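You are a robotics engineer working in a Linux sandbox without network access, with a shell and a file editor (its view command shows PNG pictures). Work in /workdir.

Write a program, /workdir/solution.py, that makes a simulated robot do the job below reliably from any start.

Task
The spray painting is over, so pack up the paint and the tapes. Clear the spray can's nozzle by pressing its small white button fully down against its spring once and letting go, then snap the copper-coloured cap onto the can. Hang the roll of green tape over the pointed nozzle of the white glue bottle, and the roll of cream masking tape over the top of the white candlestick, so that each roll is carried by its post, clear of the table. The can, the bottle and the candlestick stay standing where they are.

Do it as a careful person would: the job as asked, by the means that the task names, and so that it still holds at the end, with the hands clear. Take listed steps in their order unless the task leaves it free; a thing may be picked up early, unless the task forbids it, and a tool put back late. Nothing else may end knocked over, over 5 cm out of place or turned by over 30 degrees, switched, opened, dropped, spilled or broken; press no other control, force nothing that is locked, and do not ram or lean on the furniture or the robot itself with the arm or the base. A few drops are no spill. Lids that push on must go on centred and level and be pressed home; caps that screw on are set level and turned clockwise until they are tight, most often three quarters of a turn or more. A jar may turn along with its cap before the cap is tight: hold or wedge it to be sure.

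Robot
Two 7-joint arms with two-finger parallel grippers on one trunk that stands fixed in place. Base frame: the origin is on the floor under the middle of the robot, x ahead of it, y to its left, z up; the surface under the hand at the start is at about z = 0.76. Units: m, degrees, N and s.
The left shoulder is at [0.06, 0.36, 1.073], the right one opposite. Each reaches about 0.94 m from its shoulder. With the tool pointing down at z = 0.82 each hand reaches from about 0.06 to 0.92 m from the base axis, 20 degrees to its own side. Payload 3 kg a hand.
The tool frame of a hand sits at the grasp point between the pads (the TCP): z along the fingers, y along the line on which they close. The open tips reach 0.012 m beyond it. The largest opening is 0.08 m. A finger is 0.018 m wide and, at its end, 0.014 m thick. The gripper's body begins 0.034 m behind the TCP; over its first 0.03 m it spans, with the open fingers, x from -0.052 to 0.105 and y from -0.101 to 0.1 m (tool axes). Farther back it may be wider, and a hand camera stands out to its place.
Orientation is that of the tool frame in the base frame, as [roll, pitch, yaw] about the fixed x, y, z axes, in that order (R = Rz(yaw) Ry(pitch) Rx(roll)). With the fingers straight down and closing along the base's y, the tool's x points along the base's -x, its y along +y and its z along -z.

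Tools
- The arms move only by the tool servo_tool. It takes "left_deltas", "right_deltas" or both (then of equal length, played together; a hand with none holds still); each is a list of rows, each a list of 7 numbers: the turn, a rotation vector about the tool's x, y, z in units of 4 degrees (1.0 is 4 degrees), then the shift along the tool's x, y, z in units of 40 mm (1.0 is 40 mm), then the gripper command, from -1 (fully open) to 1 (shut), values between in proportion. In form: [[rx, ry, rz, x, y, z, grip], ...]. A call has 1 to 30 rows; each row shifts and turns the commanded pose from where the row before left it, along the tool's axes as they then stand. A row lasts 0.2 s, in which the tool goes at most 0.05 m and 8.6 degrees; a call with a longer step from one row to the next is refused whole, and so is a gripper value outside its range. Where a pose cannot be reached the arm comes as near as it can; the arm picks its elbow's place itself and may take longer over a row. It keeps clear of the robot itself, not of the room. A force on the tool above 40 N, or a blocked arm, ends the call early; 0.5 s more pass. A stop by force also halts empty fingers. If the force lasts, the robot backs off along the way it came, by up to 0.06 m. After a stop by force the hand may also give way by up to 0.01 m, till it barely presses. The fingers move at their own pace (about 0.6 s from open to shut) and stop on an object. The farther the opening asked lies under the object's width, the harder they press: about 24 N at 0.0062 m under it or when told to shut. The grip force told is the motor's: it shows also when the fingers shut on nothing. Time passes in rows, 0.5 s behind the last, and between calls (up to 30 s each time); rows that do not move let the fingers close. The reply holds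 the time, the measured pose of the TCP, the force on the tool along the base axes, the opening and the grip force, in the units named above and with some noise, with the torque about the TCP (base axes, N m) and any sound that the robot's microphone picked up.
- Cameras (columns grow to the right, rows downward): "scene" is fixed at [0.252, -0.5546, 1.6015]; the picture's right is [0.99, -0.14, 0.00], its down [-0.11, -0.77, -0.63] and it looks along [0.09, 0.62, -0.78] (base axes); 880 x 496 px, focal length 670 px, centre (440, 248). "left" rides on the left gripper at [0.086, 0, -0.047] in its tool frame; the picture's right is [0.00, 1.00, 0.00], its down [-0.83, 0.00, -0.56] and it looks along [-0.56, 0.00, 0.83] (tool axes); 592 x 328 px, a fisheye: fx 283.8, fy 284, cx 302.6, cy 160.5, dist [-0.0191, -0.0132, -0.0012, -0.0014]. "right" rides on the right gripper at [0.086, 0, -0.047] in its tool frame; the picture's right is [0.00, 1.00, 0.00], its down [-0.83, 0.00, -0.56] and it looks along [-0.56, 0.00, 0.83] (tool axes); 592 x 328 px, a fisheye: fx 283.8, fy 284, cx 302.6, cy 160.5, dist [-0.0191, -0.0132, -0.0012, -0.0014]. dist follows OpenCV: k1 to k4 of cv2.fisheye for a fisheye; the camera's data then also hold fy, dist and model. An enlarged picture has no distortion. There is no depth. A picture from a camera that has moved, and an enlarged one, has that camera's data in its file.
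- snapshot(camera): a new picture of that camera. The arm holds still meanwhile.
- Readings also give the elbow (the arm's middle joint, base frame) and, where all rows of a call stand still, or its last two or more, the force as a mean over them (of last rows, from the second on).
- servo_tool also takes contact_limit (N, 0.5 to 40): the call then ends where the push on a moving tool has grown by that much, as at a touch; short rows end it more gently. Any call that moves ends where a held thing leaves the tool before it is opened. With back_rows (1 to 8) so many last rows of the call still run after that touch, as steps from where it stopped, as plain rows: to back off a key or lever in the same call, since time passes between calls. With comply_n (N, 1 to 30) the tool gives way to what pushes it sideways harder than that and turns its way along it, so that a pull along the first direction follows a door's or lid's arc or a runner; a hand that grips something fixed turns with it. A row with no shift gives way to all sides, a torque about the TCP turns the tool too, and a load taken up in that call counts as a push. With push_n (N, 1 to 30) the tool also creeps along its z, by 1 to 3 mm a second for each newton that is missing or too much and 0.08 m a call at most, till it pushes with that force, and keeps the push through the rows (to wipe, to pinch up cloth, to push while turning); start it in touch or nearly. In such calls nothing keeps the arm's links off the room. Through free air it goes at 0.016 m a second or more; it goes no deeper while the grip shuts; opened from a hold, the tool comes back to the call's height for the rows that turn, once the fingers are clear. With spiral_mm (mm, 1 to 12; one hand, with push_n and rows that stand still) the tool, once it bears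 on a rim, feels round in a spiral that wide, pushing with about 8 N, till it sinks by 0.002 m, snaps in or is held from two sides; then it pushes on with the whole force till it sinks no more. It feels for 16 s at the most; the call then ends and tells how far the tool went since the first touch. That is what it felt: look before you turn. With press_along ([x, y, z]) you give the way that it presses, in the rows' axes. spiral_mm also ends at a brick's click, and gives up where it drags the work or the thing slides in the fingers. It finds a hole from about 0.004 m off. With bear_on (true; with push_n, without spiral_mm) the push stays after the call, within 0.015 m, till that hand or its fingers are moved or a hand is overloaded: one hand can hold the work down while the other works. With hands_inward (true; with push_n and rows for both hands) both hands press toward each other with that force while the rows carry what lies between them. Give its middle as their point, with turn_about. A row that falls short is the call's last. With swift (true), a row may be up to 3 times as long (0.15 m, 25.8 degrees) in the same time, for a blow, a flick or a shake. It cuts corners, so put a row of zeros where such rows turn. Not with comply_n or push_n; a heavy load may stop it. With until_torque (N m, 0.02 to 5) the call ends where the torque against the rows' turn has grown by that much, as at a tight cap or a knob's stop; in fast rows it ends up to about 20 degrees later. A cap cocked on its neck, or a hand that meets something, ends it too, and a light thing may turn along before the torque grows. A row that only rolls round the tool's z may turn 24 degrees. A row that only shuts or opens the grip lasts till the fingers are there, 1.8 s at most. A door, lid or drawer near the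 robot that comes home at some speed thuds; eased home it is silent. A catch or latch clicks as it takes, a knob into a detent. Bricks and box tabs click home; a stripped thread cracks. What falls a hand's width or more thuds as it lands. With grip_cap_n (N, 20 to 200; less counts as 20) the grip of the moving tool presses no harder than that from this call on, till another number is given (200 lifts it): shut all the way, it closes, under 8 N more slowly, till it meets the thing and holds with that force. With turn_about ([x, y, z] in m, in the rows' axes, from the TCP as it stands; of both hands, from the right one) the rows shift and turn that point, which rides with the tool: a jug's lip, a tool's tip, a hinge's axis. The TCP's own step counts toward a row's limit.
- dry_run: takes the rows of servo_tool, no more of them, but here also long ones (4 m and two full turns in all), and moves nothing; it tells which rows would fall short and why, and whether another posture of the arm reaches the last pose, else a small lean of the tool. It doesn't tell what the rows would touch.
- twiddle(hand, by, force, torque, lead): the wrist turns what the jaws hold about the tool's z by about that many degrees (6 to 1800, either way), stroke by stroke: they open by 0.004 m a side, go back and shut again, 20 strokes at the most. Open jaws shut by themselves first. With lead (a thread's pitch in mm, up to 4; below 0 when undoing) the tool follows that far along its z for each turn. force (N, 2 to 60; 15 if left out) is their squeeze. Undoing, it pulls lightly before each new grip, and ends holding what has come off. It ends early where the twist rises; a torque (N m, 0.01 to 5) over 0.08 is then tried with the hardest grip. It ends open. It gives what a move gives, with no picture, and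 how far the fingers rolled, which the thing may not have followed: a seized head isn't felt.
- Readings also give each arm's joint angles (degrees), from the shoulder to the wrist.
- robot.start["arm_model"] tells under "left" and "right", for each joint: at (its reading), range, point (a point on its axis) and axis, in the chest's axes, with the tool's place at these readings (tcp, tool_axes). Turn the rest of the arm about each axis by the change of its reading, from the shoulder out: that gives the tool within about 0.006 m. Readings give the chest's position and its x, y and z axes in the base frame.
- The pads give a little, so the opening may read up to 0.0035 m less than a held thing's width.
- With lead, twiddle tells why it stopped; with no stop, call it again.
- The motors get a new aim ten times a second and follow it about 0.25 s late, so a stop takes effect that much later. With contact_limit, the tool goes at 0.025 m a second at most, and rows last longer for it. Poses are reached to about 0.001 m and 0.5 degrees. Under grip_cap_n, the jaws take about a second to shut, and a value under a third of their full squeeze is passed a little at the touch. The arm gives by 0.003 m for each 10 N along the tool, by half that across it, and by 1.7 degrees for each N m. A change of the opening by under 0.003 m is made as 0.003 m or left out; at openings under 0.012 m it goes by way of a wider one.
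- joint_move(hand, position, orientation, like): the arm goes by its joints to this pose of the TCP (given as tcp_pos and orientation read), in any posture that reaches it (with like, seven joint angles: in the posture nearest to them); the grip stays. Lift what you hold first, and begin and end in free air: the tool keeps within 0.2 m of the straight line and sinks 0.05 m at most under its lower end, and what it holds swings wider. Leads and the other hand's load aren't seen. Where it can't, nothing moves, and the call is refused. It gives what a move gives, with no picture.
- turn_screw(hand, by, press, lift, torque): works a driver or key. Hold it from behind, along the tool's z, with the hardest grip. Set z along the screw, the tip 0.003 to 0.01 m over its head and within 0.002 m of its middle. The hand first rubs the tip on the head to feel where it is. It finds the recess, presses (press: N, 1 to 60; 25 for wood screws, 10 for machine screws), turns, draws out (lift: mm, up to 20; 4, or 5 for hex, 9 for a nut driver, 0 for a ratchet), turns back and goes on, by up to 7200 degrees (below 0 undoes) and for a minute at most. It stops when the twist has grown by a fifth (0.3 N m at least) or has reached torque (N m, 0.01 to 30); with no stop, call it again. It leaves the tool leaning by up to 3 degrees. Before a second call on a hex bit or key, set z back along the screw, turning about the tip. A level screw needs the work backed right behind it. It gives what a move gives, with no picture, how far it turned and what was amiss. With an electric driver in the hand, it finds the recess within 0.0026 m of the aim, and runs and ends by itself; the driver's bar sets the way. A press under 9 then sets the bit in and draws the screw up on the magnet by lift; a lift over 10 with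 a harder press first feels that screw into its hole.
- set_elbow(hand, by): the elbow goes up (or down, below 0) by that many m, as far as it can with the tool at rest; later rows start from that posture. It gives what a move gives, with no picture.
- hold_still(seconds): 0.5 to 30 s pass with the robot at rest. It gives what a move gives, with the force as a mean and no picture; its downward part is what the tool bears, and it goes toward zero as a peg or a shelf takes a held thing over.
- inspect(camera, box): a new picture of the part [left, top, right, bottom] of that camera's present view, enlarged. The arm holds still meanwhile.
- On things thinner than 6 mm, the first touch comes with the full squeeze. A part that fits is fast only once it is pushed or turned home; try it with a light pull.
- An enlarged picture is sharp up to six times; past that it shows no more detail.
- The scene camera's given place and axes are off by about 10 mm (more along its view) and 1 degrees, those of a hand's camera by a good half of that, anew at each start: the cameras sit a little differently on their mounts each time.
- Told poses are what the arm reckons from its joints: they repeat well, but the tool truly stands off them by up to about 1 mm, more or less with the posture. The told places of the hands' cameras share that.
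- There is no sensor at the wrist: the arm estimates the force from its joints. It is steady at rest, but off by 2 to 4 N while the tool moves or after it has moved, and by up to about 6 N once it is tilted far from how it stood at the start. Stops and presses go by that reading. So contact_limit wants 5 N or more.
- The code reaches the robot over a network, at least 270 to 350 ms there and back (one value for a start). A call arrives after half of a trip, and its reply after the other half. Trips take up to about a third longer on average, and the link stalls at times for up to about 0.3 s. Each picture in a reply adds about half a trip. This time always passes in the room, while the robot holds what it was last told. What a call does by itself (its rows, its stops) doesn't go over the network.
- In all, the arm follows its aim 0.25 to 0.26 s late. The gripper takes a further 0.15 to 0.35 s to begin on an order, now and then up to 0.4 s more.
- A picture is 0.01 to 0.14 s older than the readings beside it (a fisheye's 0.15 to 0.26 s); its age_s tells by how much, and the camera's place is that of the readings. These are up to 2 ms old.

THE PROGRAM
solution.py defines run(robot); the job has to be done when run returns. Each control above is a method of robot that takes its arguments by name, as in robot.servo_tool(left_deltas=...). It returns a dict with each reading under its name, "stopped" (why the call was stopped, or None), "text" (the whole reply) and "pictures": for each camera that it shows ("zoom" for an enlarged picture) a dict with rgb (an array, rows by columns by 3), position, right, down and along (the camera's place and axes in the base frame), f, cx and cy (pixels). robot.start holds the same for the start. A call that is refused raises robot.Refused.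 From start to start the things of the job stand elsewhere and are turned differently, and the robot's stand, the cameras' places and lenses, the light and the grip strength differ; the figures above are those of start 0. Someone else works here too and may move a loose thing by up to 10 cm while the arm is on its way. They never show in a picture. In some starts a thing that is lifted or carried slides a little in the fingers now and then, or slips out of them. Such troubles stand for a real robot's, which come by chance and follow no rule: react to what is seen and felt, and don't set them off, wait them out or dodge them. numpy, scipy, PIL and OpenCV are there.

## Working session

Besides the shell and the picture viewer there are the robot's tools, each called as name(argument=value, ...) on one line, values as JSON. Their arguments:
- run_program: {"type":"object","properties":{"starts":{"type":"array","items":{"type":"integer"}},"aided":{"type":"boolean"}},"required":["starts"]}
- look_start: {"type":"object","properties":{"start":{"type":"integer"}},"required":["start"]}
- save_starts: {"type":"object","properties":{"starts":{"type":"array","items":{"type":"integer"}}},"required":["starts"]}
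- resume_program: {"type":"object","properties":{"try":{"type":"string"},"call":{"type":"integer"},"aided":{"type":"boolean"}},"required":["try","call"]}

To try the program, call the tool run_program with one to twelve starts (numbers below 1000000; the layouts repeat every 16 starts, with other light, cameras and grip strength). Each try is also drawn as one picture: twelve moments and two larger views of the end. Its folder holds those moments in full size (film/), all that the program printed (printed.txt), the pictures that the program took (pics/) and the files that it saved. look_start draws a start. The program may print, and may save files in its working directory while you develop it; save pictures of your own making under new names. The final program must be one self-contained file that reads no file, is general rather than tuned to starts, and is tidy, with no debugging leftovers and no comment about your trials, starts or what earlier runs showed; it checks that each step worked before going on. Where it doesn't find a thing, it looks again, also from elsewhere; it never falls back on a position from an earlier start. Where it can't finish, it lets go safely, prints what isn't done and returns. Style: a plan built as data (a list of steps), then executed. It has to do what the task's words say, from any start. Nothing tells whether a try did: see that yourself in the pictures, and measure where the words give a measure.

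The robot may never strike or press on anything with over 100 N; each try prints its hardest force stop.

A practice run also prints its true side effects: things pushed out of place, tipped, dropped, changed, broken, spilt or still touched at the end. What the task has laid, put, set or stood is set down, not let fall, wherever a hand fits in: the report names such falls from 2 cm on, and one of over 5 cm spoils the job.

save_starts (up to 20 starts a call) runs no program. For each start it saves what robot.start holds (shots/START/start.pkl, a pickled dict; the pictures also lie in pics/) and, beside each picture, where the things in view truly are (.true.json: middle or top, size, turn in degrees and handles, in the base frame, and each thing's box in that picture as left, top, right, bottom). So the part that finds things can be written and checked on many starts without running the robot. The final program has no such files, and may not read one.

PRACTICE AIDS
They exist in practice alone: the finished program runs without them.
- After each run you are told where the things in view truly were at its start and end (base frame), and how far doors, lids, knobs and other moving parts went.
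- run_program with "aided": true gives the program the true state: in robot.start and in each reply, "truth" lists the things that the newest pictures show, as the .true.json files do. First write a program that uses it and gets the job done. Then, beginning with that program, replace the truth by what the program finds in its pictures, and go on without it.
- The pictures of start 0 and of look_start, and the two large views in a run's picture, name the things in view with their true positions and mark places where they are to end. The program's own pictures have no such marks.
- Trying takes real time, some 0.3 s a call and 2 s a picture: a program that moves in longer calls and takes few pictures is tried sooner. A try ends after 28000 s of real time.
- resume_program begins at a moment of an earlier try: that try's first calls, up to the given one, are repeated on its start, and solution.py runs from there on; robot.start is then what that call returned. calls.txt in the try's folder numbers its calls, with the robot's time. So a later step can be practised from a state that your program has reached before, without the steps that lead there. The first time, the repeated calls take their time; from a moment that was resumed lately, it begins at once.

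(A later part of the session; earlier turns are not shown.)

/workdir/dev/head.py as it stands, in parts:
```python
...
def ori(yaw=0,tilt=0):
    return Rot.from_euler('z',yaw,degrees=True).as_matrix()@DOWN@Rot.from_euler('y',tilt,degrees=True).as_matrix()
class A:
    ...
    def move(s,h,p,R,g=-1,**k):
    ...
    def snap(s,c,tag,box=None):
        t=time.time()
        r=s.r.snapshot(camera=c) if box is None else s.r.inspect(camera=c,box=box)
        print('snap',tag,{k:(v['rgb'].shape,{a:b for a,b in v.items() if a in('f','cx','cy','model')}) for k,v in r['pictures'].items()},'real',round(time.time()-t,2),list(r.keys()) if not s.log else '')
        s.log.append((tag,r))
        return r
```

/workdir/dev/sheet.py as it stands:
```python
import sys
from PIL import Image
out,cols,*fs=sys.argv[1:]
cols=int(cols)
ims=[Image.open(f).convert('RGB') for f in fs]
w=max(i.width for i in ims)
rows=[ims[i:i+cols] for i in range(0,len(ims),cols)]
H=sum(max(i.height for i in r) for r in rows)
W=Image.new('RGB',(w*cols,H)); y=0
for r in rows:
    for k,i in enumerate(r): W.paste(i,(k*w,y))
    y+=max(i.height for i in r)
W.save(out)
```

View /workdir/dev/s.png

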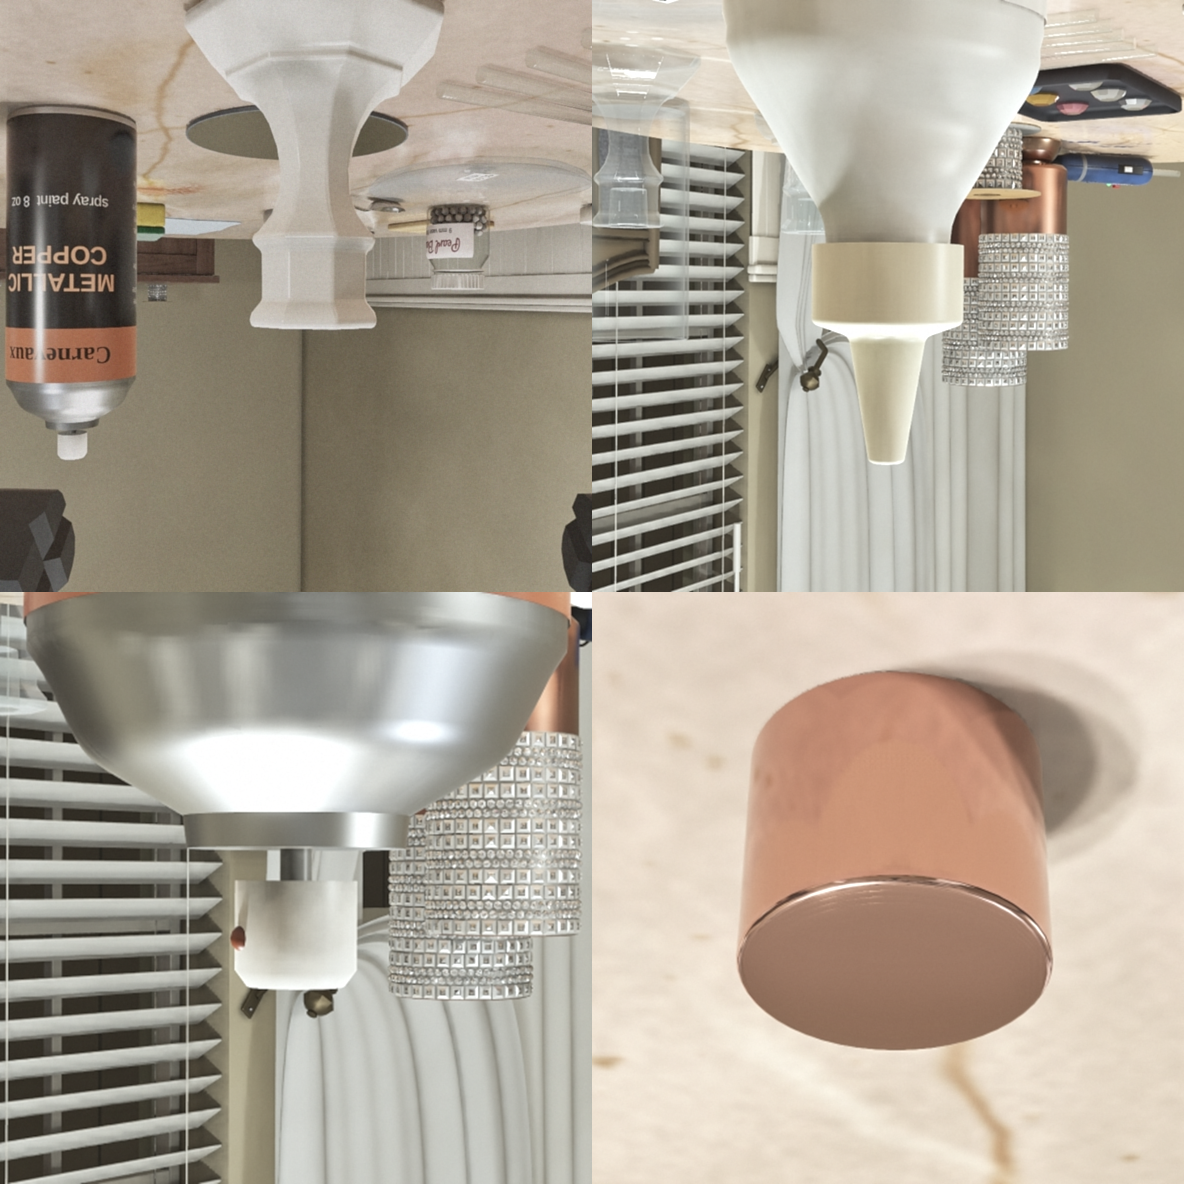

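```bash
cd /workdir; cat dev/head.py > solution.py; cat >> solution.py <<'E'
def run(robot):
    a=A(robot)
    T={t['name']:t for t in robot.start['truth']}
    cam=np.array([0.086,0,-0.047])
    a.move('left',[0.5,0.25,1.12],ori())
    R=ori(90,-56); a.move('right',np.array([0.5,-0.2,1.16])-R@cam,R)
    a.snap('right','hand',[302-80,160-80,302+80,160+80])
    print(a.st['text'])
    a.move('right',[0.45,-0.2,1.15],ori())
    a.move('left',[0.5,0.35,1.15],ori())
    b=np.array([0.442,-0.065,0.941])
    a.move('right',b+[0,0,0.05],ori(),1)
    a.move('right',b+[0,0,0.016],ori(),1)
    def show(): print(a.st['t'],a.st['right_tcp_pos'],a.st['right_contact_force'],a.st['right_grip_width'],a.st['stopped'],[l for l in a.st['text'].split('\n') if not l.startswith(('left','right','chest','t:'))],[t['now'] for t in a.st.get('truth',[]) if 'button' in t['name']])
    show()
    for i in range(16):
        a.st=robot.servo_tool(right_deltas=[[0,0,0,0,0,0.001/0.04,1]])
        show()
        if a.st['right_contact_force'][2]>25: break
    a.move('right',b+[0,0,0.08],ori(),1); show()
    c=np.array([0.3,-0.01,0.794])
    a.move('right',[c[0],c[1],1.02],ori(),-0.7)
    a.move('right',c+[0,0,-0.010],ori(),-0.7)
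    a.snap('right','capgrip')
    a.st=robot.servo_tool(right_deltas=[[0,0,0,0,0,0,1]],grip_cap_n=30); show()
    a.move('right',[c[0],c[1],1.0],ori(),1); show()
    a.move('right',[b[0],b[1],1.0],ori(),1); show()
    a.move('right',[b[0],b[1],0.972],ori(),1); show()
    a.snap('right','capheld')
    a.snap('right','capheldz',[200,130,400,328])
    a.move('right',[b[0],b[1],0.950],ori(),1,contact_limit=6); show()
    for i in range(25):
        a.st=robot.servo_tool(right_deltas=[[0,0,0,0,0,0.001/0.04,1]])
        show()
        if a.st['right_contact_force'][2]>30: break
    a.st=robot.servo_tool(right_deltas=[[0,0,0,0,0,0,-0.7]]); show()
    a.move('right',[b[0],b[1],1.05],ori(),-1); show()
    r=a.snap('right','end'); print([t for t in r['truth'] if 'cap' in t['name']])
    pickle.dump(a.log,open('log.pkl','wb'))
E
```

```text
(no output)
```

run_program(starts=[0], aided=true)

```text
start 0: the program ran to its end; ended at 76 s after 62 calls; force stops 0; side effects: none; picture: runs/004_start0/film.png
truly, at the start (base frame, m): spray button middle [0.442, -0.065, 0.934], slid to -0.0 (shut 0.0, open 0.003); copper spray can middle [0.442, -0.065, 0.842], turned -153.0 degrees; insulating tape middle [0.238, -0.181, 0.769], turned -76.0 degrees; glue bottle middle [0.48, -0.273, 0.847], turned -68.0 degrees; masking tape middle [0.355, 0.218, 0.772], turned 37.0 degrees; white candlestick middle [0.487, 0.112, 0.813], turned 58.0 degrees; glue stick middle [0.616, 0.185, 0.764], turned -85.0 degrees; glue stick middle [0.621, 0.152, 0.764], turned -95.0 degrees; glue stick middle [0.62, 0.129, 0.764], turned -94.0 degrees; gem middle [0.632, 0.243, 0.767], turned -83.0 degrees; glue stick middle [0.618, 0.107, 0.764], turned -91.0 degrees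; glue stick middle [0.617, 0.086, 0.764], turned -88.0 degrees; gem middle [0.633, 0.29, 0.767], turned -126.0 degrees; gem middle [0.676, 0.244, 0.767], turned -85.0 degrees; gem tray middle [0.655, 0.29, 0.766], turned -90.0 degrees; gem middle [0.681, 0.288, 0.767], turned -125.0 degrees
truly, at the end (base frame, m): spray button middle [0.443, -0.064, 0.934], slid to -0.0 (shut 0.0, open 0.003); copper spray can middle [0.443, -0.064, 0.842], turned -153.0 degrees; insulating tape middle [0.238, -0.181, 0.769], turned -76.0 degrees; glue bottle middle [0.48, -0.273, 0.847], turned -68.0 degrees; masking tape middle [0.355, 0.218, 0.772], turned 37.0 degrees; white candlestick middle [0.487, 0.112, 0.813], turned 58.0 degrees; spray can cap middle [0.443, -0.064, 0.935], turned -90.0 degrees; round mirror middle [0.56, -0.03, 0.761], turned -90.0 degrees; glue stick middle [0.617, 0.086, 0.764], turned -88.0 degrees; glue stick middle [0.618, 0.107, 0.764], turned -91.0 degrees; glue stick middle [0.62, 0.129, 0.764], turned -94.0 degrees; glue stick middle [0.621, 0.152, 0.764], turned -95.0 degrees; glass plate middle [0.73, -0.06, 0.769], turned -90.0 degrees; price sticker middle [0.73, -0.06, 0.765], turned -75.0 degrees; gem middle [0.629, 0.336, 0.767], turned -168.0 degrees; gem middle [0.633, 0.29, 0.767], turned -126.0 degrees
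truly, parts that move: spray button slides from 0 (shut) to 3 (open) mm: -0 at the start, -0 to 3 on the way, -0 at the end
 304.4, 'cy': 86.4})} real 1.17 
move right 1 err [-0.1  0.2 -0.2] [-0.3  0.2  0.3] None [] t 46.5 real 2.24 [5.4, -0.8, 32.2, 139.3, 1.2, 41.4, 37.1]
46.5 [0.4419, -0.0648, 0.9498] [-0.2, -1.3, 1.8] 0.042 None [] [-0.0]
47.5 [0.4419, -0.0648, 0.9487] [0.3, -1.1, 1.9] 0.042 None [] [-0.0]
48.5 [0.4418, -0.0648, 0.9476] [0.3, -0.9, 2.1] 0.042 None [] [-0.0]
49.5 [0.4417, -0.0649, 0.9466] [0.6, -0.9, 2.2] 0.042 None [] [-0.0]
50.6 [0.4416, -0.065, 0.9454] [0.4, -0.8, 1.8] 0.042 None [] [-0.0]
51.6 [0.4416, -0.0647, 0.9446] [0.2, -0.6, 1.5] 0.042 None [] [-0.0]
52.6 [0.4416, -0.0647, 0.9446] [0.0, -0.6, 1.4] 0.042 None [] [-0.0]
53.6 [0.4417, -0.0647, 0.9437] [-0.3, -1.0, 4.2] 0.042 None [] [-0.0]
54.6 [0.4417, -0.0647, 0.9437] [-0.9, -1.5, 6.6] 0.042 None [] [-0.0]
55.7 [0.4418, -0.0646, 0.9436] [-1.7, -2.1, 9.3] 0.042 None [] [-0.0]
56.7 [0.4418, -0.0646, 0.9436] [-1.6, -1.9, 9.2] 0.042 None [] [-0.0]
57.7 [0.442, -0.0644, 0.9436] [-2.2, -2.6, 11.7] 0.042 None [] [-0.0]
58.7 [0.4423, -0.0643, 0.9434] [-2.4, -2.7, 13.8] 0.042 None [] [-0.0]
59.7 [0.4421, -0.0644, 0.9425] [-3.9, -1.1, 14.7] 0.042 None ['heard: snap'] [-0.0]
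60.8 [0.4423, -0.064, 0.9425] [-4.0, -2.4, 16.2] 0.042 None [] [-0.0]
61.8 [0.4423, -0.0642, 0.9425] [-4.5, -1.7, 18.3] 0.042 None [] [-0.0]
62.8 [0.4424, -0.0642, 0.9425] [-4.9, -1.9, 20.7] 0.042 None [] [-0.0]
63.8 [0.4427, -0.0643, 0.9424] [-5.5, -1.9, 22.6] 0.042 None [] [-0.0]
64.8 [0.4425, -0.0641, 0.9423] [-4.5, -3.2, 24.5] 0.042 None [] [-0.0]
65.9 [0.4432, -0.0639, 0.9423] [-5.6, -3.2, 26.8] 0.042 None [] [-0.0]
66.9 [0.4432, -0.0636, 0.9423] [-5.4, -4.3, 29.3] 0.042 None [] [-0.0]
67.9 [0.443, -0.064, 0.9397] [-4.7, -2.6, 24.4] 0.042 None [] [-0.0]
68.9 [0.4432, -0.0638, 0.9396] [-5.3, -3.9, 28.8] 0.042 None [] [-0.0]
70.0 [0.4431, -0.064, 0.9369] [-2.9, -2.4, 23.5] 0.042 None [] [-0.0]
71.0 [0.4432, -0.064, 0.9369] [-4.5, -3.2, 26.4] 0.042 None [] [-0.0]
72.0 [0.4433, -0.0638, 0.9369] [-5.1, -3.5, 28.8] 0.042 None [] [-0.0]
74.0 [0.4439, -0.0637, 0.937] [-0.6, -0.1, 0.6] 0.068 None [] [-0.0]
move right 3 err [ -1.2  -0.9 -12. ] [-0.1  0.4 -0.1] None [] t 75.5 real 1.02 [6.3, -10.4, 30.4, 133.9, 6.7, 55.6, 32.4]
75.5 [0.4408, -0.0659, 1.038] [-0.2, -0.4, -1.1] 0.08 None [] [-0.0]
snap end {'right': ((328, 592, 3), {'f': 283.8, 'cx': 302.6, 'cy': 160.5, 'model': 'fisheye'})} real 1.0 
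[{'name': 'spray can cap', 'centre': [0.443, -0.064, 0.935], 'size': [0.042, 0.041, 0.034], 'yaw': -90.0, 'tilt': 0, 'foot_top_z': [0.918, 0.952]}]
```

```bash
cd /workdir; sed -n 22,60p runs/004_start0/printed.txt | cut -c1-170; P=runs/004_start0/pics; ls $P/*png; cat $P/0*3_zoom.json; python3 dev/sheet.py dev/s.png 2 $P/*zoom.png $P/0[1-9]*right.png
```

```text
chest position: [-0.0001, -0.0, 1.0731]
chest axes: [[1.0, 0.0, 0.0001], [0.0, 1.0, 0.0], [-0.0001, 0.0, 1.0]]
move right 15 err [-0.5  0.2 -0.1] [-0.1  0.1  0.2] None [] t 9.2 real 2.79 [5.0, -25.7, 14.8, 132.3, 6.7, 72.9, 16.7]
move left 3 err [ 0.   0.2 -0.8] [ 0.2 -0.1  0. ] None [] t 10.6 real 0.98 [8.4, -21.6, -6.3, 129.6, -2.2, 71.8, 3.2]
move right 6 err [-0.4  0.7  0. ] [0.2 0.4 0.1] None [] t 12.8 real 1.72 [9.4, -5.5, 28.2, 136.9, 3.5, 48.4, 35.3]
move right 1 err [-0.4 -0.5  0.7] [-0.2 -0.2  0.2] None [] t 13.8 real 0.68 [9.2, -2.0, 28.4, 139.2, 1.5, 42.2, 36.7]
13.8 [0.4416, -0.0655, 0.9577] [0.2, -0.2, 1.5] 0.0 None [] [-0.0]
14.8 [0.442, -0.066, 0.9557] [-0.2, -0.3, 1.2] 0.0 None [] [-0.0]
15.9 [0.4419, -0.066, 0.9546] [-0.3, -0.4, 1.3] 0.0 None [] [-0.0]
16.9 [0.442, -0.0659, 0.9544] [-0.2, 0.2, 1.6] 0.0 None [] [-0.0]
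17.9 [0.4418, -0.0663, 0.9537] [-0.5, -0.1, 1.0] 0.0 None [] [-0.0]
18.9 [0.4419, -0.0662, 0.9533] [-1.5, -0.7, 3.5] 0.0 None [] [-0.0]
19.9 [0.4419, -0.0662, 0.9533] [-1.9, -1.0, 5.9] 0.0 None [] [-0.0]
21.0 [0.4426, -0.0656, 0.9531] [-2.4, -1.1, 8.0] 0.0 None [] [0.0003]
22.0 [0.443, -0.0653, 0.9528] [-2.7, -1.7, 9.2] 0.0 None [] [0.0006]
23.0 [0.4431, -0.0646, 0.9525] [-2.7, -2.1, 11.0] 0.0 None [] [0.0011]
24.0 [0.443, -0.0647, 0.9522] [-2.5, -2.1, 11.4] 0.0 None ['heard: click'] [0.0014]
25.1 [0.4425, -0.0653, 0.9515] [-2.6, -2.0, 12.6] 0.0 None [] [0.0018]
26.1 [0.4431, -0.0649, 0.9512] [-3.1, -2.6, 13.5] 0.0 None [] [0.0021]
27.1 [0.4426, -0.0653, 0.9507] [-2.9, -2.2, 15.2] 0.0 None [] [0.0026]
28.1 [0.4431, -0.065, 0.9506] [-3.4, -2.2, 16.5] 0.0 None [] [0.0029]
29.1 [0.4428, -0.0653, 0.9504] [-3.5, -2.2, 18.5] 0.0 None [] [0.003]
30.2 [0.4439, -0.0646, 0.9507] [-3.9, -3.0, 21.1] 0.0 None [] [0.003]
move right 2 err [ -1.6  -0.7 -10. ] [-0.   0.1  0.2] None [] t 31.4 real 1.28 [9.7, -7.9, 27.7, 136.1, 4.7, 51.1, 34.3]
31.4 [0.4404, -0.0657, 1.011] [0.7, -0.7, -1.2] 0.0 None [] [-0.0]
move right 4 err [-0.3 -1.1  0.5] [ 0.3 -0.2  0. ] None [] t 33.0 real 1.31 [20.0, -21.5, 34.9, 145.3, 14.7, 53.6, 44.2]
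move right 6 err [-1.5  0.6  0.3] [ 0.1  0.2 -0. ] None [] t 35.0 real 1.32 [24.6, 20.3, 24.7, 148.4, -32.3, 15.6, 79.3]
snap capgrip {'right': ((328, 592, 3), {'f': 283.8, 'cx': 302.6, 'cy': 160.5, 'model': 'fisheye'})} real 0.79 
37.6 [0.2986, -0.0095, 0.784] [0.1, 0.4, 1.6] 0.042 None [] [-0.0]
move right 6 err [ 0.5 -0.4  0.2] [ 0.1  0.2 -0.1] None [] t 39.6 real 2.77 [15.9, -20.0, 39.4, 146.5, 16.5, 50.6, 42.8]
39.6 [0.3005, -0.0104, 1.0002] [0.0, -1.3, 0.1] 0.042 None [] [-0.0]
move right 4 err [ 0.1  1.2 -0.3] [-0.3  0.2 -0.2] None [] t 42.0 real 2.89 [5.6, -6.7, 31.8, 136.5, 5.1, 49.2, 33.7]
42.0 [0.4421, -0.0638, 0.9997] [0.6, -0.2, 0.0] 0.042 None [] [-0.0]
move right 1 err [ 0.7 -0.8 -0.1] [ 0.2 -0.3 -0.2] None [] t 43.8 real 2.03 [5.4, -3.7, 32.2, 138.3, 2.4, 44.7, 35.7]
43.8 [0.4427, -0.0658, 0.9719] [0.0, -0.6, 0.5] 0.042 None [] [-0.0]
snap capheld {'right': ((328, 592, 3), {'f': 283.8, 'cx': 302.6, 'cy': 160.5, 'model': 'fisheye'})} real 1.11 
snap capheldz {'zoom': ((592, 592, 3), {'f': 690.9, 'cx': 304.4, 'cy': 86.4})} real 1.17 
move right 1 err [-0.1  0.2 -0.2] [-0.3  0.2  0.3] None [] t 46.5 real 2.24 [5.4, -0.8, 32.2, 139.3, 1.2, 41.4, 37.1]
46.5 [0.4419, -0.0648, 0.9498] [-0.2, -1.3, 1.8] 0.042 None [] [-0.0]
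runs/004_start0/pics/000_left.png
runs/004_start0/pics/000_right.png
runs/004_start0/pics/000_scene.png
runs/004_start0/pics/003_zoom.png
runs/004_start0/pics/033_right.png
runs/004_start0/pics/040_right.png
runs/004_start0/pics/041_zoom.png
runs/004_start0/pics/076_right.png
{"position": [0.5002, -0.2016, 1.1611], "right": [-1.0, 0.0018, -0.0037], "down": [-0.0037, -0.0035, 1.0], "along": [0.0018, 1.0, 0.0035], "f": 989.4, "cx": 298.2, "cy": 297.9, "age_s": 0.235}
```

View /workdir/dev/s.png

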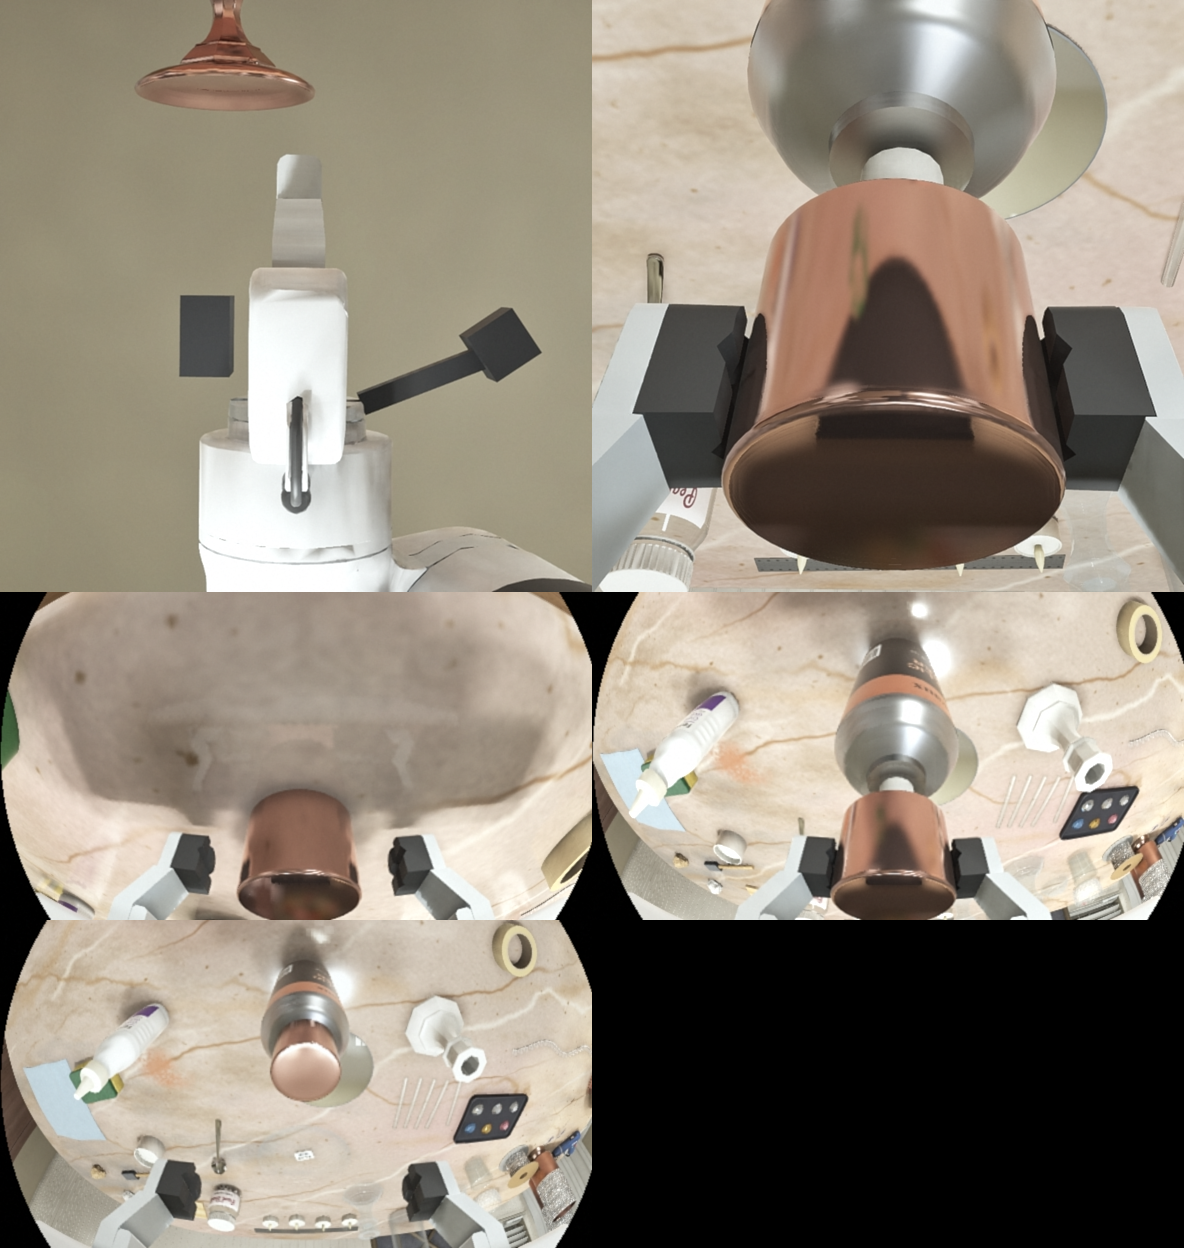

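```bash
cd /workdir; df -h . | tail -1; cat > dev/aided.py <<'E'
import pickle, numpy as np
from scipy.spatial.transform import Rotation as Rot
CAM=np.array([0.086,0,-0.047]); ALONG=np.array([-0.563,0,0.8265]); UP=np.array([0,0,1.])
def ori(yaw=0,tilt=0):
    return Rot.from_euler('z',yaw,degrees=True).as_matrix()@np.diag([-1.,1,-1])@Rot.from_euler('y',tilt,degrees=True).as_matrix()
LOG=[]; TR={}
class Arm:
    def __init__(s,robot,h):
        s.r=robot; s.h=h; s.side=1 if h=='left' else -1; s.st=robot.start; s.cmd=s.pose(); s.g=-1
    def pose(s): return np.array(s.st[s.h+'_tcp_pos']),Rot.from_euler('xyz',s.st[s.h+'_orientation'],degrees=True).as_matrix()
    def heard(s): return [l for l in s.st['text'].split('\n') if not l.startswith(('left','right','chest','t:'))]
    def move(s,p,R=None,step=0.04,w=None,tag='',**k):
        p0,R0=s.cmd; p=np.array(p,float); R=R0 if R is None else R
        if w is not None: s.g=float(np.clip(1-w/0.04,-1,1))
        rv=Rot.from_matrix(R0.T@R).as_rotvec()
        n=int(max(1,np.ceil(np.linalg.norm(p-p0)/step),np.ceil(np.degrees(np.linalg.norm(rv))/7)))
        rows=[]
        for i in range(n):
            Ri=R0@Rot.from_rotvec(rv*i/n).as_matrix()
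            rows.append([*map(float,np.degrees(rv)/n/4),*map(float,Ri.T@(p-p0)/n/0.04),s.g])
        s.cmd=(p,R)
        for i in range(0,n,30):
            s.st=s.r.servo_tool(**{s.h+'_deltas':rows[i:i+30]},**k)
            if s.st['stopped']: break
        p1,R1=s.pose()
        e=np.linalg.norm(p1-p); er=np.degrees(Rot.from_matrix(R.T@R1).magnitude())
        f=s.st[s.h+'_contact_force']
        if tag or e>0.002 or er>1 or s.st['stopped'] or s.heard():
            print(s.st['t'],s.h,tag,'at',p1,'err',np.round((p1-p)*1000,1),round(er,2),'F',f,'w',s.st[s.h+'_grip_width'],s.st[s.h+'_gripper_force'],s.st['stopped'],s.heard(),s.st[s.h+'_joint angles'] if 'J' in tag else '')
        if s.st['stopped'] or (np.linalg.norm(f)<6 and (e>0.002 or er>1)): s.cmd=(p1,R1)
    def view(s,tag,pt=None,half=200):
        p,R=s.pose(); u,v=302.,162.
        if pt is not None:
            q=R.T@(np.array(pt)-p)-CAM; c=np.array([q[1],q@[-0.8265,0,-0.563],q@ALONG])
            th=np.arctan2(np.hypot(*c[:2]),c[2]); u,v=np.array([302,162])+284*th*c[:2]/np.hypot(*c[:2])
            half=284*np.arctan(half/np.linalg.norm(c))
        box=[int(np.clip(u-half,0,591)),int(np.clip(v-half,0,300)),int(np.clip(u+half,1,592)),int(np.clip(v+half,1,328))]
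        r=s.r.inspect(camera=s.h,box=box)
        for t in r['truth']: TR[t['name']]=t
        LOG.append(dict(tag=tag,hand=s.h,pic=r['pictures']['zoom'],truth=r['truth'],tcp=p,R=R,box=box,w=s.st[s.h+'_grip_width']))
    def aim(s,pt,dist,yaw,tilt):
        R=ori(yaw,tilt); s.move(np.array(pt)-R@(CAM+dist*ALONG),R)
    def park(s): s.move([0.42,s.side*0.42,1.15],ori())
    def survey(s):
        for i,(yaw,tilt) in enumerate([(-15,5),(0,34),(50,12),(55,48),(100,40)]):
            s.aim([0.43,s.side*0.06,0.76],0.45,s.side*yaw,tilt); s.view('survey%d'%i)
def top(n):
    t=TR[n]; return np.array([*t['centre'][:2],t['foot_top_z'][1] if 'foot_top_z' in t else 0.941])
def show(n): t=TR[n]; print('   ',n,t['centre'],t.get('tilt'),t.get('foot_top_z'))
def hang(a,ring,post,tilt,ahead,zgrip,half):
    yaw=a.side*90; R=ori(yaw,tilt); fw=np.array([0,-a.side,0.])
    a.aim(top(post),0.22,yaw,34); a.view('top '+post,top(post),0.06)
    def over(): return np.array([*top(ring)[:2],0])-fw*ahead
    a.move(over()+UP*1.03,R,w=0.08)
    a.view('high '+ring,top(ring),0.1)
    for _ in range(3):
        c=top(ring)
        a.move(over()+UP*0.85,R); a.view('pre '+ring,top(ring),0.06)
        if np.linalg.norm(c-top(ring))<0.002: break
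        print('MOVED',ring,c,top(ring))
    a.move(over()+UP*0.80,R)
    a.move(over()+UP*zgrip,R,contact_limit=6,tag='down J')
    a.view('at '+ring,top(ring),0.06); show(ring)
    a.move(a.cmd[0],w=0,grip_cap_n=40,tag='grip')
    a.move(over()+UP*0.83,step=0.015,tag='lift')
    a.view('held '+ring,a.cmd[0],0.06); show(ring)
    a.move(a.cmd[0]*[1,1,0]+UP*1.0,step=0.03)
    t=top(post); a.move(t*[1,1,0]-fw*ahead+UP*1.0,step=0.03,tag='carry')
    a.view('far '+post,t,0.07)
    t=top(post)
    a.move(t-fw*ahead+UP*0.04,step=0.03)
    a.view('over '+post,t+UP*0.04,0.06); show(ring); show(post)
    off=np.array(TR[ring]['centre'])-a.pose()[0]; print('in hand',off)
    t=top(post)
    a.move(t*[1,1,0]-off*[1,1,0]+UP*a.cmd[0][2])
    a.move(a.cmd[0]-UP*0.13,step=0.003,contact_limit=5,tag='thread J')
    a.view('seat '+post,a.cmd[0],0.06); show(ring); show(post)
    a.move(a.cmd[0],w=0.08,tag='open')
    a.move(a.cmd[0]-R[:,2]*0.07,step=0.015)
    a.move(a.cmd[0]*[1,1,0]+UP*1.05)
    a.aim(top(post),0.22,yaw,34); a.view('done '+post,top(post),0.06); show(ring); show(post)
def run(robot):
    try: job(robot)
    finally: pickle.dump(LOG,open('log.pkl','wb'))
def job(robot):
    L,Rr=Arm(robot,'left'),Arm(robot,'right'); a=Rr
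    L.park(); a.survey()
    B='spray button'; C='spray can cap'
    a.aim(top(B),0.2,0,34); a.view('top '+B,top(B),0.045)
    a.move(top(B)+UP*0.06,ori(),w=0); a.view('pre '+B,top(B),0.045)
    a.move(top(B)+UP*0.018)
    a.move(top(B)-UP*0.01,step=0.001,contact_limit=25,tag='press')
    a.move(top(B)+UP*0.09,w=0.08,tag='up')
    a.aim(top(C),0.3,0,34); a.view('top '+C,top(C),0.05)
    for _ in range(3):
        c=top(C)
        a.move(c*[1,1,0]+UP*1.0,ori()); a.move(c+UP*0.05); a.view('pre '+C,c,0.05)
        if np.linalg.norm(c-top(C))<0.002: break
        print('MOVED',C,c,top(C))
    a.move(c-UP*0.012,contact_limit=6,tag='down J'); a.view('at '+C,c,0.04); show(C)
    a.move(a.cmd[0],w=0,grip_cap_n=40,tag='grip')
    a.move(c+UP*0.04,step=0.015,tag='lift'); a.view('held '+C,a.cmd[0],0.04); show(C)
    a.move(c*[1,1,0]+UP*1.0,step=0.03)
    a.move(top(B)*[1,1,0]+UP*1.0,step=0.03,tag='carry'); a.view('over '+B,top(B)+UP*0.02,0.06); show(C)
    off=np.array(TR[C]['centre'])-a.pose()[0]; print('in hand',off)
    t=top(B)*[1,1,0]-off
    a.move(t+UP*0.965); a.move(t+UP*0.942,contact_limit=6,tag='near')
    a.move(t+UP*0.915,step=0.001,contact_limit=25,tag='push')
    a.move(a.cmd[0],w=0.07,tag='open'); a.move(t+UP*1.0); a.view('capped',top(B),0.045); show(C)
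    a.aim(top(B),0.2,0,34); a.view('done '+C,top(B),0.045); show(C)
    hang(a,'insulating tape','glue bottle',48,0.003,0.7775,0.05)
    a.park(); L.survey()
    hang(L,'masking tape','white candlestick',55,0.0075,0.781,0.06)
    L.park()
E
cp dev/aided.py solution.py
```

```text
/dev/vda        252G  1.5G   80G   2% /
```

run_program(starts=[0], aided=true)

```text
start 0: the program ran to its end; ended at 163 s after 103 calls; force stops 0; side effects: none; picture: runs/005_start0/film.png
truly, at the start (base frame, m): spray button middle [0.442, -0.065, 0.934], slid to -0.0 (shut 0.0, open 0.003); copper spray can middle [0.442, -0.065, 0.842], turned -153.0 degrees; insulating tape middle [0.238, -0.181, 0.769], turned -76.0 degrees; glue bottle middle [0.48, -0.273, 0.847], turned -68.0 degrees; masking tape middle [0.355, 0.218, 0.772], turned 37.0 degrees; white candlestick middle [0.487, 0.112, 0.813], turned 58.0 degrees; glue stick middle [0.616, 0.185, 0.764], turned -85.0 degrees; glue stick middle [0.621, 0.152, 0.764], turned -95.0 degrees; glue stick middle [0.62, 0.129, 0.764], turned -94.0 degrees; gem middle [0.632, 0.243, 0.767], turned -83.0 degrees; glue stick middle [0.618, 0.107, 0.764], turned -91.0 degrees; glue stick middle [0.617, 0.086, 0.764], turned -88.0 degrees; gem middle [0.633, 0.29, 0.767], turned -126.0 degrees; gem middle [0.676, 0.244, 0.767], turned -85.0 degrees; gem tray middle [0.655, 0.29, 0.766], turned -90.0 degrees; gem middle [0.681, 0.288, 0.767], turned -125.0 degrees
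truly, at the end (base frame, m): spray button middle [0.442, -0.064, 0.934], slid to -0.0 (shut 0.0, open 0.003); copper spray can middle [0.442, -0.064, 0.842], turned -153.0 degrees; insulating tape middle [0.238, -0.181, 0.769], turned -76.0 degrees; glue bottle middle [0.48, -0.273, 0.847], turned -68.0 degrees; masking tape middle [0.487, 0.112, 0.798], turned 38.0 degrees; white candlestick middle [0.487, 0.112, 0.813], turned 59.0 degrees; cake stand middle [0.564, 0.671, 0.875], turned -90.0 degrees; sponge middle [0.57, -0.41, 0.776]; bead trim middle [0.496, 0.553, 0.772]; spray can cap middle [0.442, -0.064, 0.935], turned -90.0 degrees; gem middle [0.629, 0.336, 0.767], turned -168.0 degrees
truly, parts that move: spray button slides from 0 (shut) to 3 (open) mm: -0 at the start, -0 to -0 on the way, -0 at the end
2803 -0.2085  1.0376] err [ 0.   0.  37.6] 0.0 F [-0.6, 0.3, -0.3] w 0.0 18.7 None [] 
79.6 right carry at [ 0.4802 -0.2753  0.9992] err [ 0.2  0.7 -0.8] 0.3 F [-1.6, -0.4, 0.0] w 0.0 18.7 None [] 
    insulating tape [0.238, -0.181, 0.769] 0 [0.76, 0.779]
    glue bottle [0.48, -0.273, 0.847] 0 [0.76, 0.935]
in hand [-0.241   0.0943 -0.2048]
94.4 right thread J at [ 0.7197 -0.3655  0.8424] err [-1.3  1.8 -2.6] 0.0 F [-1.2, -0.1, 0.7] w 0.0 18.7 None [] [-145.6, -70.4, 113.0, 89.8, 98.4, 103.5, 40.6]
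    insulating tape [0.238, -0.181, 0.769] 0 [0.76, 0.779]
    glue bottle [0.48, -0.273, 0.847] 0 [0.76, 0.935]
96.5 right open at [ 0.7198 -0.3654  0.8426] err [0.1 0.1 0.2] 0.0 F [-1.4, -0.1, 0.4] w 0.0796 0.0 None [] 
    insulating tape [0.238, -0.181, 0.769] 0 [0.76, 0.779]
    glue bottle [0.48, -0.273, 0.847] 0 [0.76, 0.935]
130.8 left down J at [0.3551 0.2252 0.7801] err [ 0.1 -0.3 -0.9] 0.18 F [-0.5, -3.0, -2.5] w 0.08 0.0 None [] [8.7, 18.2, -5.2, 157.6, 90.9, 56.4, 5.0]
    masking tape [0.355, 0.218, 0.772] 0 [0.76, 0.784]
133.2 left grip at [0.3551 0.2252 0.7803] err [ 0.1 -0.3 -0.7] 0.2 F [-0.5, -2.9, -2.3] w 0.0707 24.5 None [] 
134.8 left lift at [0.3551 0.2255 0.8295] err [ 0.1  0.  -0.5] 0.21 F [-0.1, -2.0, -1.5] w 0.0707 24.6 None [] 
    masking tape [0.354, 0.218, 0.821] 0 [0.809, 0.833]
139.3 left carry at [0.4866 0.1193 0.9993] err [-0.4 -0.2 -0.7] 0.18 F [-1.7, -1.4, -1.1] w 0.0707 23.9 None [] 
    masking tape [0.486, 0.112, 0.897] 0 [0.885, 0.909]
    white candlestick [0.487, 0.112, 0.813] 0 [0.76, 0.866]
in hand [-0.0011 -0.0075 -0.0088]
151.8 left thread J at [0.4877 0.1189 0.8062] err [-0.4 -0.6 30.2] 0.21 F [-0.2, -1.9, -0.6] w 0.0707 23.9 stopped in row 6 (left hand): the force on the tool changed by as much as was asked; the commanded pose now lies on the row's line, as far along as the tool got ["stopped in row 6 (left hand): the force on the tool changed by as much as was asked; the commanded pose now lies on the row's line, as far along as the tool got"] [14.7, 24.4, 2.1, 136.4, 92.1, 50.9, 23.4]
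    masking tape [0.487, 0.112, 0.798] 0 [0.785, 0.81]
    white candlestick [0.487, 0.112, 0.813] 0 [0.76, 0.866]
153.5 left open at [0.4877 0.1189 0.8062] err [0. 0. 0.] 0.0 F [0.0, -2.4, -1.3] w 0.08 0.1 None [] 
    masking tape [0.487, 0.112, 0.798] 0 [0.785, 0.81]
    white candlestick [0.487, 0.112, 0.813] 0 [0.76, 0.866]
162.8 left  at [0.4218 0.4207 1.1491] err [ 1.8  0.7 -0.9] 0.3 F [0.5, -0.7, -1.2] w 0.08 0.0 None []
```

```bash
cd /workdir; head -40 runs/005_start0/printed.txt | cut -c1-330
```

```text
28.4 right press at [ 0.4432 -0.0635  0.9533] err [ 1.2  1.5 22.3] 0.58 F [-1.2, 0.9, 6.7] w 0.0 18.7 stopped in row 22 (right hand): the force on the tool changed by as much as was asked; the commanded pose now lies on the row's line, as far along as the tool got ['heard: click', "stopped in row 22 (right hand): the force on th
29.6 right up at [ 0.4416 -0.0663  1.0276] err [-0.4 -1.3 -3.4] 0.71 F [0.0, 0.3, -0.4] w 0.08 0.0 None [] 
39.2 right down J at [ 0.3006 -0.0098  0.7816] err [ 0.6  0.2 -0.4] 0.3 F [0.5, -0.1, 2.8] w 0.08 0.0 None [] [32.8, 19.7, 17.5, 148.8, -26.5, 13.8, 75.2]
    spray can cap [0.3, -0.01, 0.777] 0 [0.76, 0.794]
42.0 right grip at [ 0.3008 -0.0099  0.7818] err [ 0.8  0.1 -0.2] 0.37 F [0.5, -0.2, 2.9] w 0.042 23.8 None [] 
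43.7 right lift at [ 0.3005 -0.0099  0.8339] err [ 0.5  0.1 -0.1] 0.35 F [0.0, -0.7, -0.2] w 0.042 23.8 None [] 
    spray can cap [0.3, -0.01, 0.829] 0 [0.812, 0.846]
48.2 right carry at [ 0.4422 -0.0649  1.0007] err [0.2 0.1 0.7] 0.25 F [-1.7, -1.2, 0.5] w 0.042 24.1 None [] 
    spray can cap [0.442, -0.065, 0.996] 0 [0.979, 1.013]
in hand [-0.0002 -0.0001 -0.0047]
51.4 right near at [ 0.4425 -0.0651  0.9471] err [ 0.3 -0.2  0.4] 0.3 F [-0.2, 0.0, 2.0] w 0.042 24.1 None [] 
56.2 right push at [ 0.4437 -0.0646  0.9402] err [ 1.5  0.3 20.5] 0.62 F [-0.8, -0.7, 3.0] w 0.042 24.6 stopped in row 20 (right hand): the force on the tool changed by as much as was asked; the commanded pose now lies on the row's line, as far along as the tool got ['heard: snap', "stopped in row 20 (right hand): the force on t
57.6 right open at [ 0.4426 -0.0644  0.94  ] err [-1.1  0.2 -0.2] 0.51 F [-0.5, -0.1, 1.6] w 0.0699 0.0 None [] 
    spray can cap [0.442, -0.064, 0.935] 0 [0.918, 0.952]
    spray can cap [0.442, -0.064, 0.935] 0 [0.918, 0.952]
68.4 right  at [ 0.2803 -0.2086  1.0374] err [ 42.3 -24.6   7.4] 2.61 F [-0.8, 0.3, -0.2] w 0.08 0.0 None [] 
69.9 right  at [ 0.2803 -0.2085  1.0376] err [ 42.3 -24.5 187.6] 2.52 F [-0.8, 0.4, -0.3] w 0.08 0.1 None [] 
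71.4 right  at [ 0.2803 -0.2085  1.0376] err [ 42.3 -24.5 237.6] 2.52 F [-0.9, 0.4, -0.3] w 0.08 0.1 None [] 
72.4 right down J at [ 0.2803 -0.2085  1.0376] err [ 42.3 -24.5 260.1] 2.52 F [-0.8, 0.3, -0.2] w 0.08 0.0 None [] [-53.3, -89.7, 44.4, 173.7, 79.7, 126.1, 54.0]
    insulating tape [0.238, -0.181, 0.769] 0 [0.76, 0.779]
74.7 right grip at [ 0.2803 -0.2085  1.0376] err [0. 0. 0.] 0.0 F [-0.8, 0.5, 0.0] w 0.0 18.7 None [] 
75.7 right lift at [ 0.2803 -0.2085  1.0376] err [ 42.3 -24.5 207.6] 0.0 F [-0.6, 0.4, -0.1] w 0.0 18.4 None [] 
    insulating tape [0.238, -0.181, 0.769] 0 [0.76, 0.779]
77.2 right  at [ 0.2803 -0.2085  1.0376] err [ 0.   0.  37.6] 0.0 F [-0.6, 0.3, -0.3] w 0.0 18.7 None [] 
79.6 right carry at [ 0.4802 -0.2753  0.9992] err [ 0.2  0.7 -0.8] 0.3 F [-1.6, -0.4, 0.0] w 0.0 18.7 None [] 
    insulating tape [0.238, -0.181, 0.769] 0 [0.76, 0.779]
    glue bottle [0.48, -0.273, 0.847] 0 [0.76, 0.935]
in hand [-0.241   0.0943 -0.2048]
94.4 right thread J at [ 0.7197 -0.3655  0.8424] err [-1.3  1.8 -2.6] 0.0 F [-1.2, -0.1, 0.7] w 0.0 18.7 None [] [-145.6, -70.4, 113.0, 89.8, 98.4, 103.5, 40.6]
    insulating tape [0.238, -0.181, 0.769] 0 [0.76, 0.779]
    glue bottle [0.48, -0.273, 0.847] 0 [0.76, 0.935]
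96.5 right open at [ 0.7198 -0.3654  0.8426] err [0.1 0.1 0.2] 0.0 F [-1.4, -0.1, 0.4] w 0.0796 0.0 None [] 
    insulating tape [0.238, -0.181, 0.769] 0 [0.76, 0.779]
    glue bottle [0.48, -0.273, 0.847] 0 [0.76, 0.935]
130.8 left down J at [0.3551 0.2252 0.7801] err [ 0.1 -0.3 -0.9] 0.18 F [-0.5, -3.0, -2.5] w 0.08 0.0 None [] [8.7, 18.2, -5.2, 157.6, 90.9, 56.4, 5.0]
    masking tape [0.355, 0.218, 0.772] 0 [0.76, 0.784]
133.2 left grip at [0.3551 0.2252 0.7803] err [ 0.1 -0.3 -0.7] 0.2 F [-0.5, -2.9, -2.3] w 0.0707 24.5 None [] 
134.8 left lift at [0.3551 0.2255 0.8295] err [ 0.1  0.  -0.5] 0.21 F [-0.1, -2.0, -1.5] w 0.0707 24.6 None [] 
    masking tape [0.354, 0.218, 0.821] 0 [0.809, 0.833]
139.3 left carry at [0.4866 0.1193 0.9993] err [-0.4 -0.2 -0.7] 0.18 F [-1.7, -1.4, -1.1] w 0.0707 23.9 None [] 
```

```bash
cd /workdir; cat > dev/show.py <<'E'
import sys,pickle,cv2,numpy as np,re
def sheet(ims,out='dev/s.png',cols=4,size=400):
    ims=[(t,cv2.resize(np.ascontiguousarray(i),(size,size*i.shape[0]//i.shape[1]),interpolation=cv2.INTER_AREA)) for t,i in ims]
    h=max(i.shape[0] for t,i in ims); n=len(ims); rows=(n+cols-1)//cols
    W=np.zeros((rows*h,cols*size,3),np.uint8)
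    for k,(t,i) in enumerate(ims):
        i=i.copy(); cv2.putText(i,t,(3,14),0,0.5,(0,0,0),3); cv2.putText(i,t,(3,14),0,0.5,(255,255,0),1)
        W[k//cols*h:k//cols*h+i.shape[0],k%cols*size:(k%cols+1)*size]=i
    cv2.imwrite(out,W[:,:,::-1])
if __name__=='__main__':
    pat=sys.argv[1]; ims=[]
    for d in sys.argv[4:]:
        for e in pickle.load(open(d+'/log.pkl','rb')):
            if re.search(pat,e['hand']+' '+e['tag']): ims.append((d.split('start')[-1]+' '+e['hand'][0]+' '+e['tag'],e['pic']['rgb']))
    sheet(ims,cols=int(sys.argv[2]),size=int(sys.argv[3]))
E
python3 dev/show.py 'left|pre spray|held spray|over spray|capped|done spray|top spray can' 5 330 runs/005_start0
```

```text
(no output)
```

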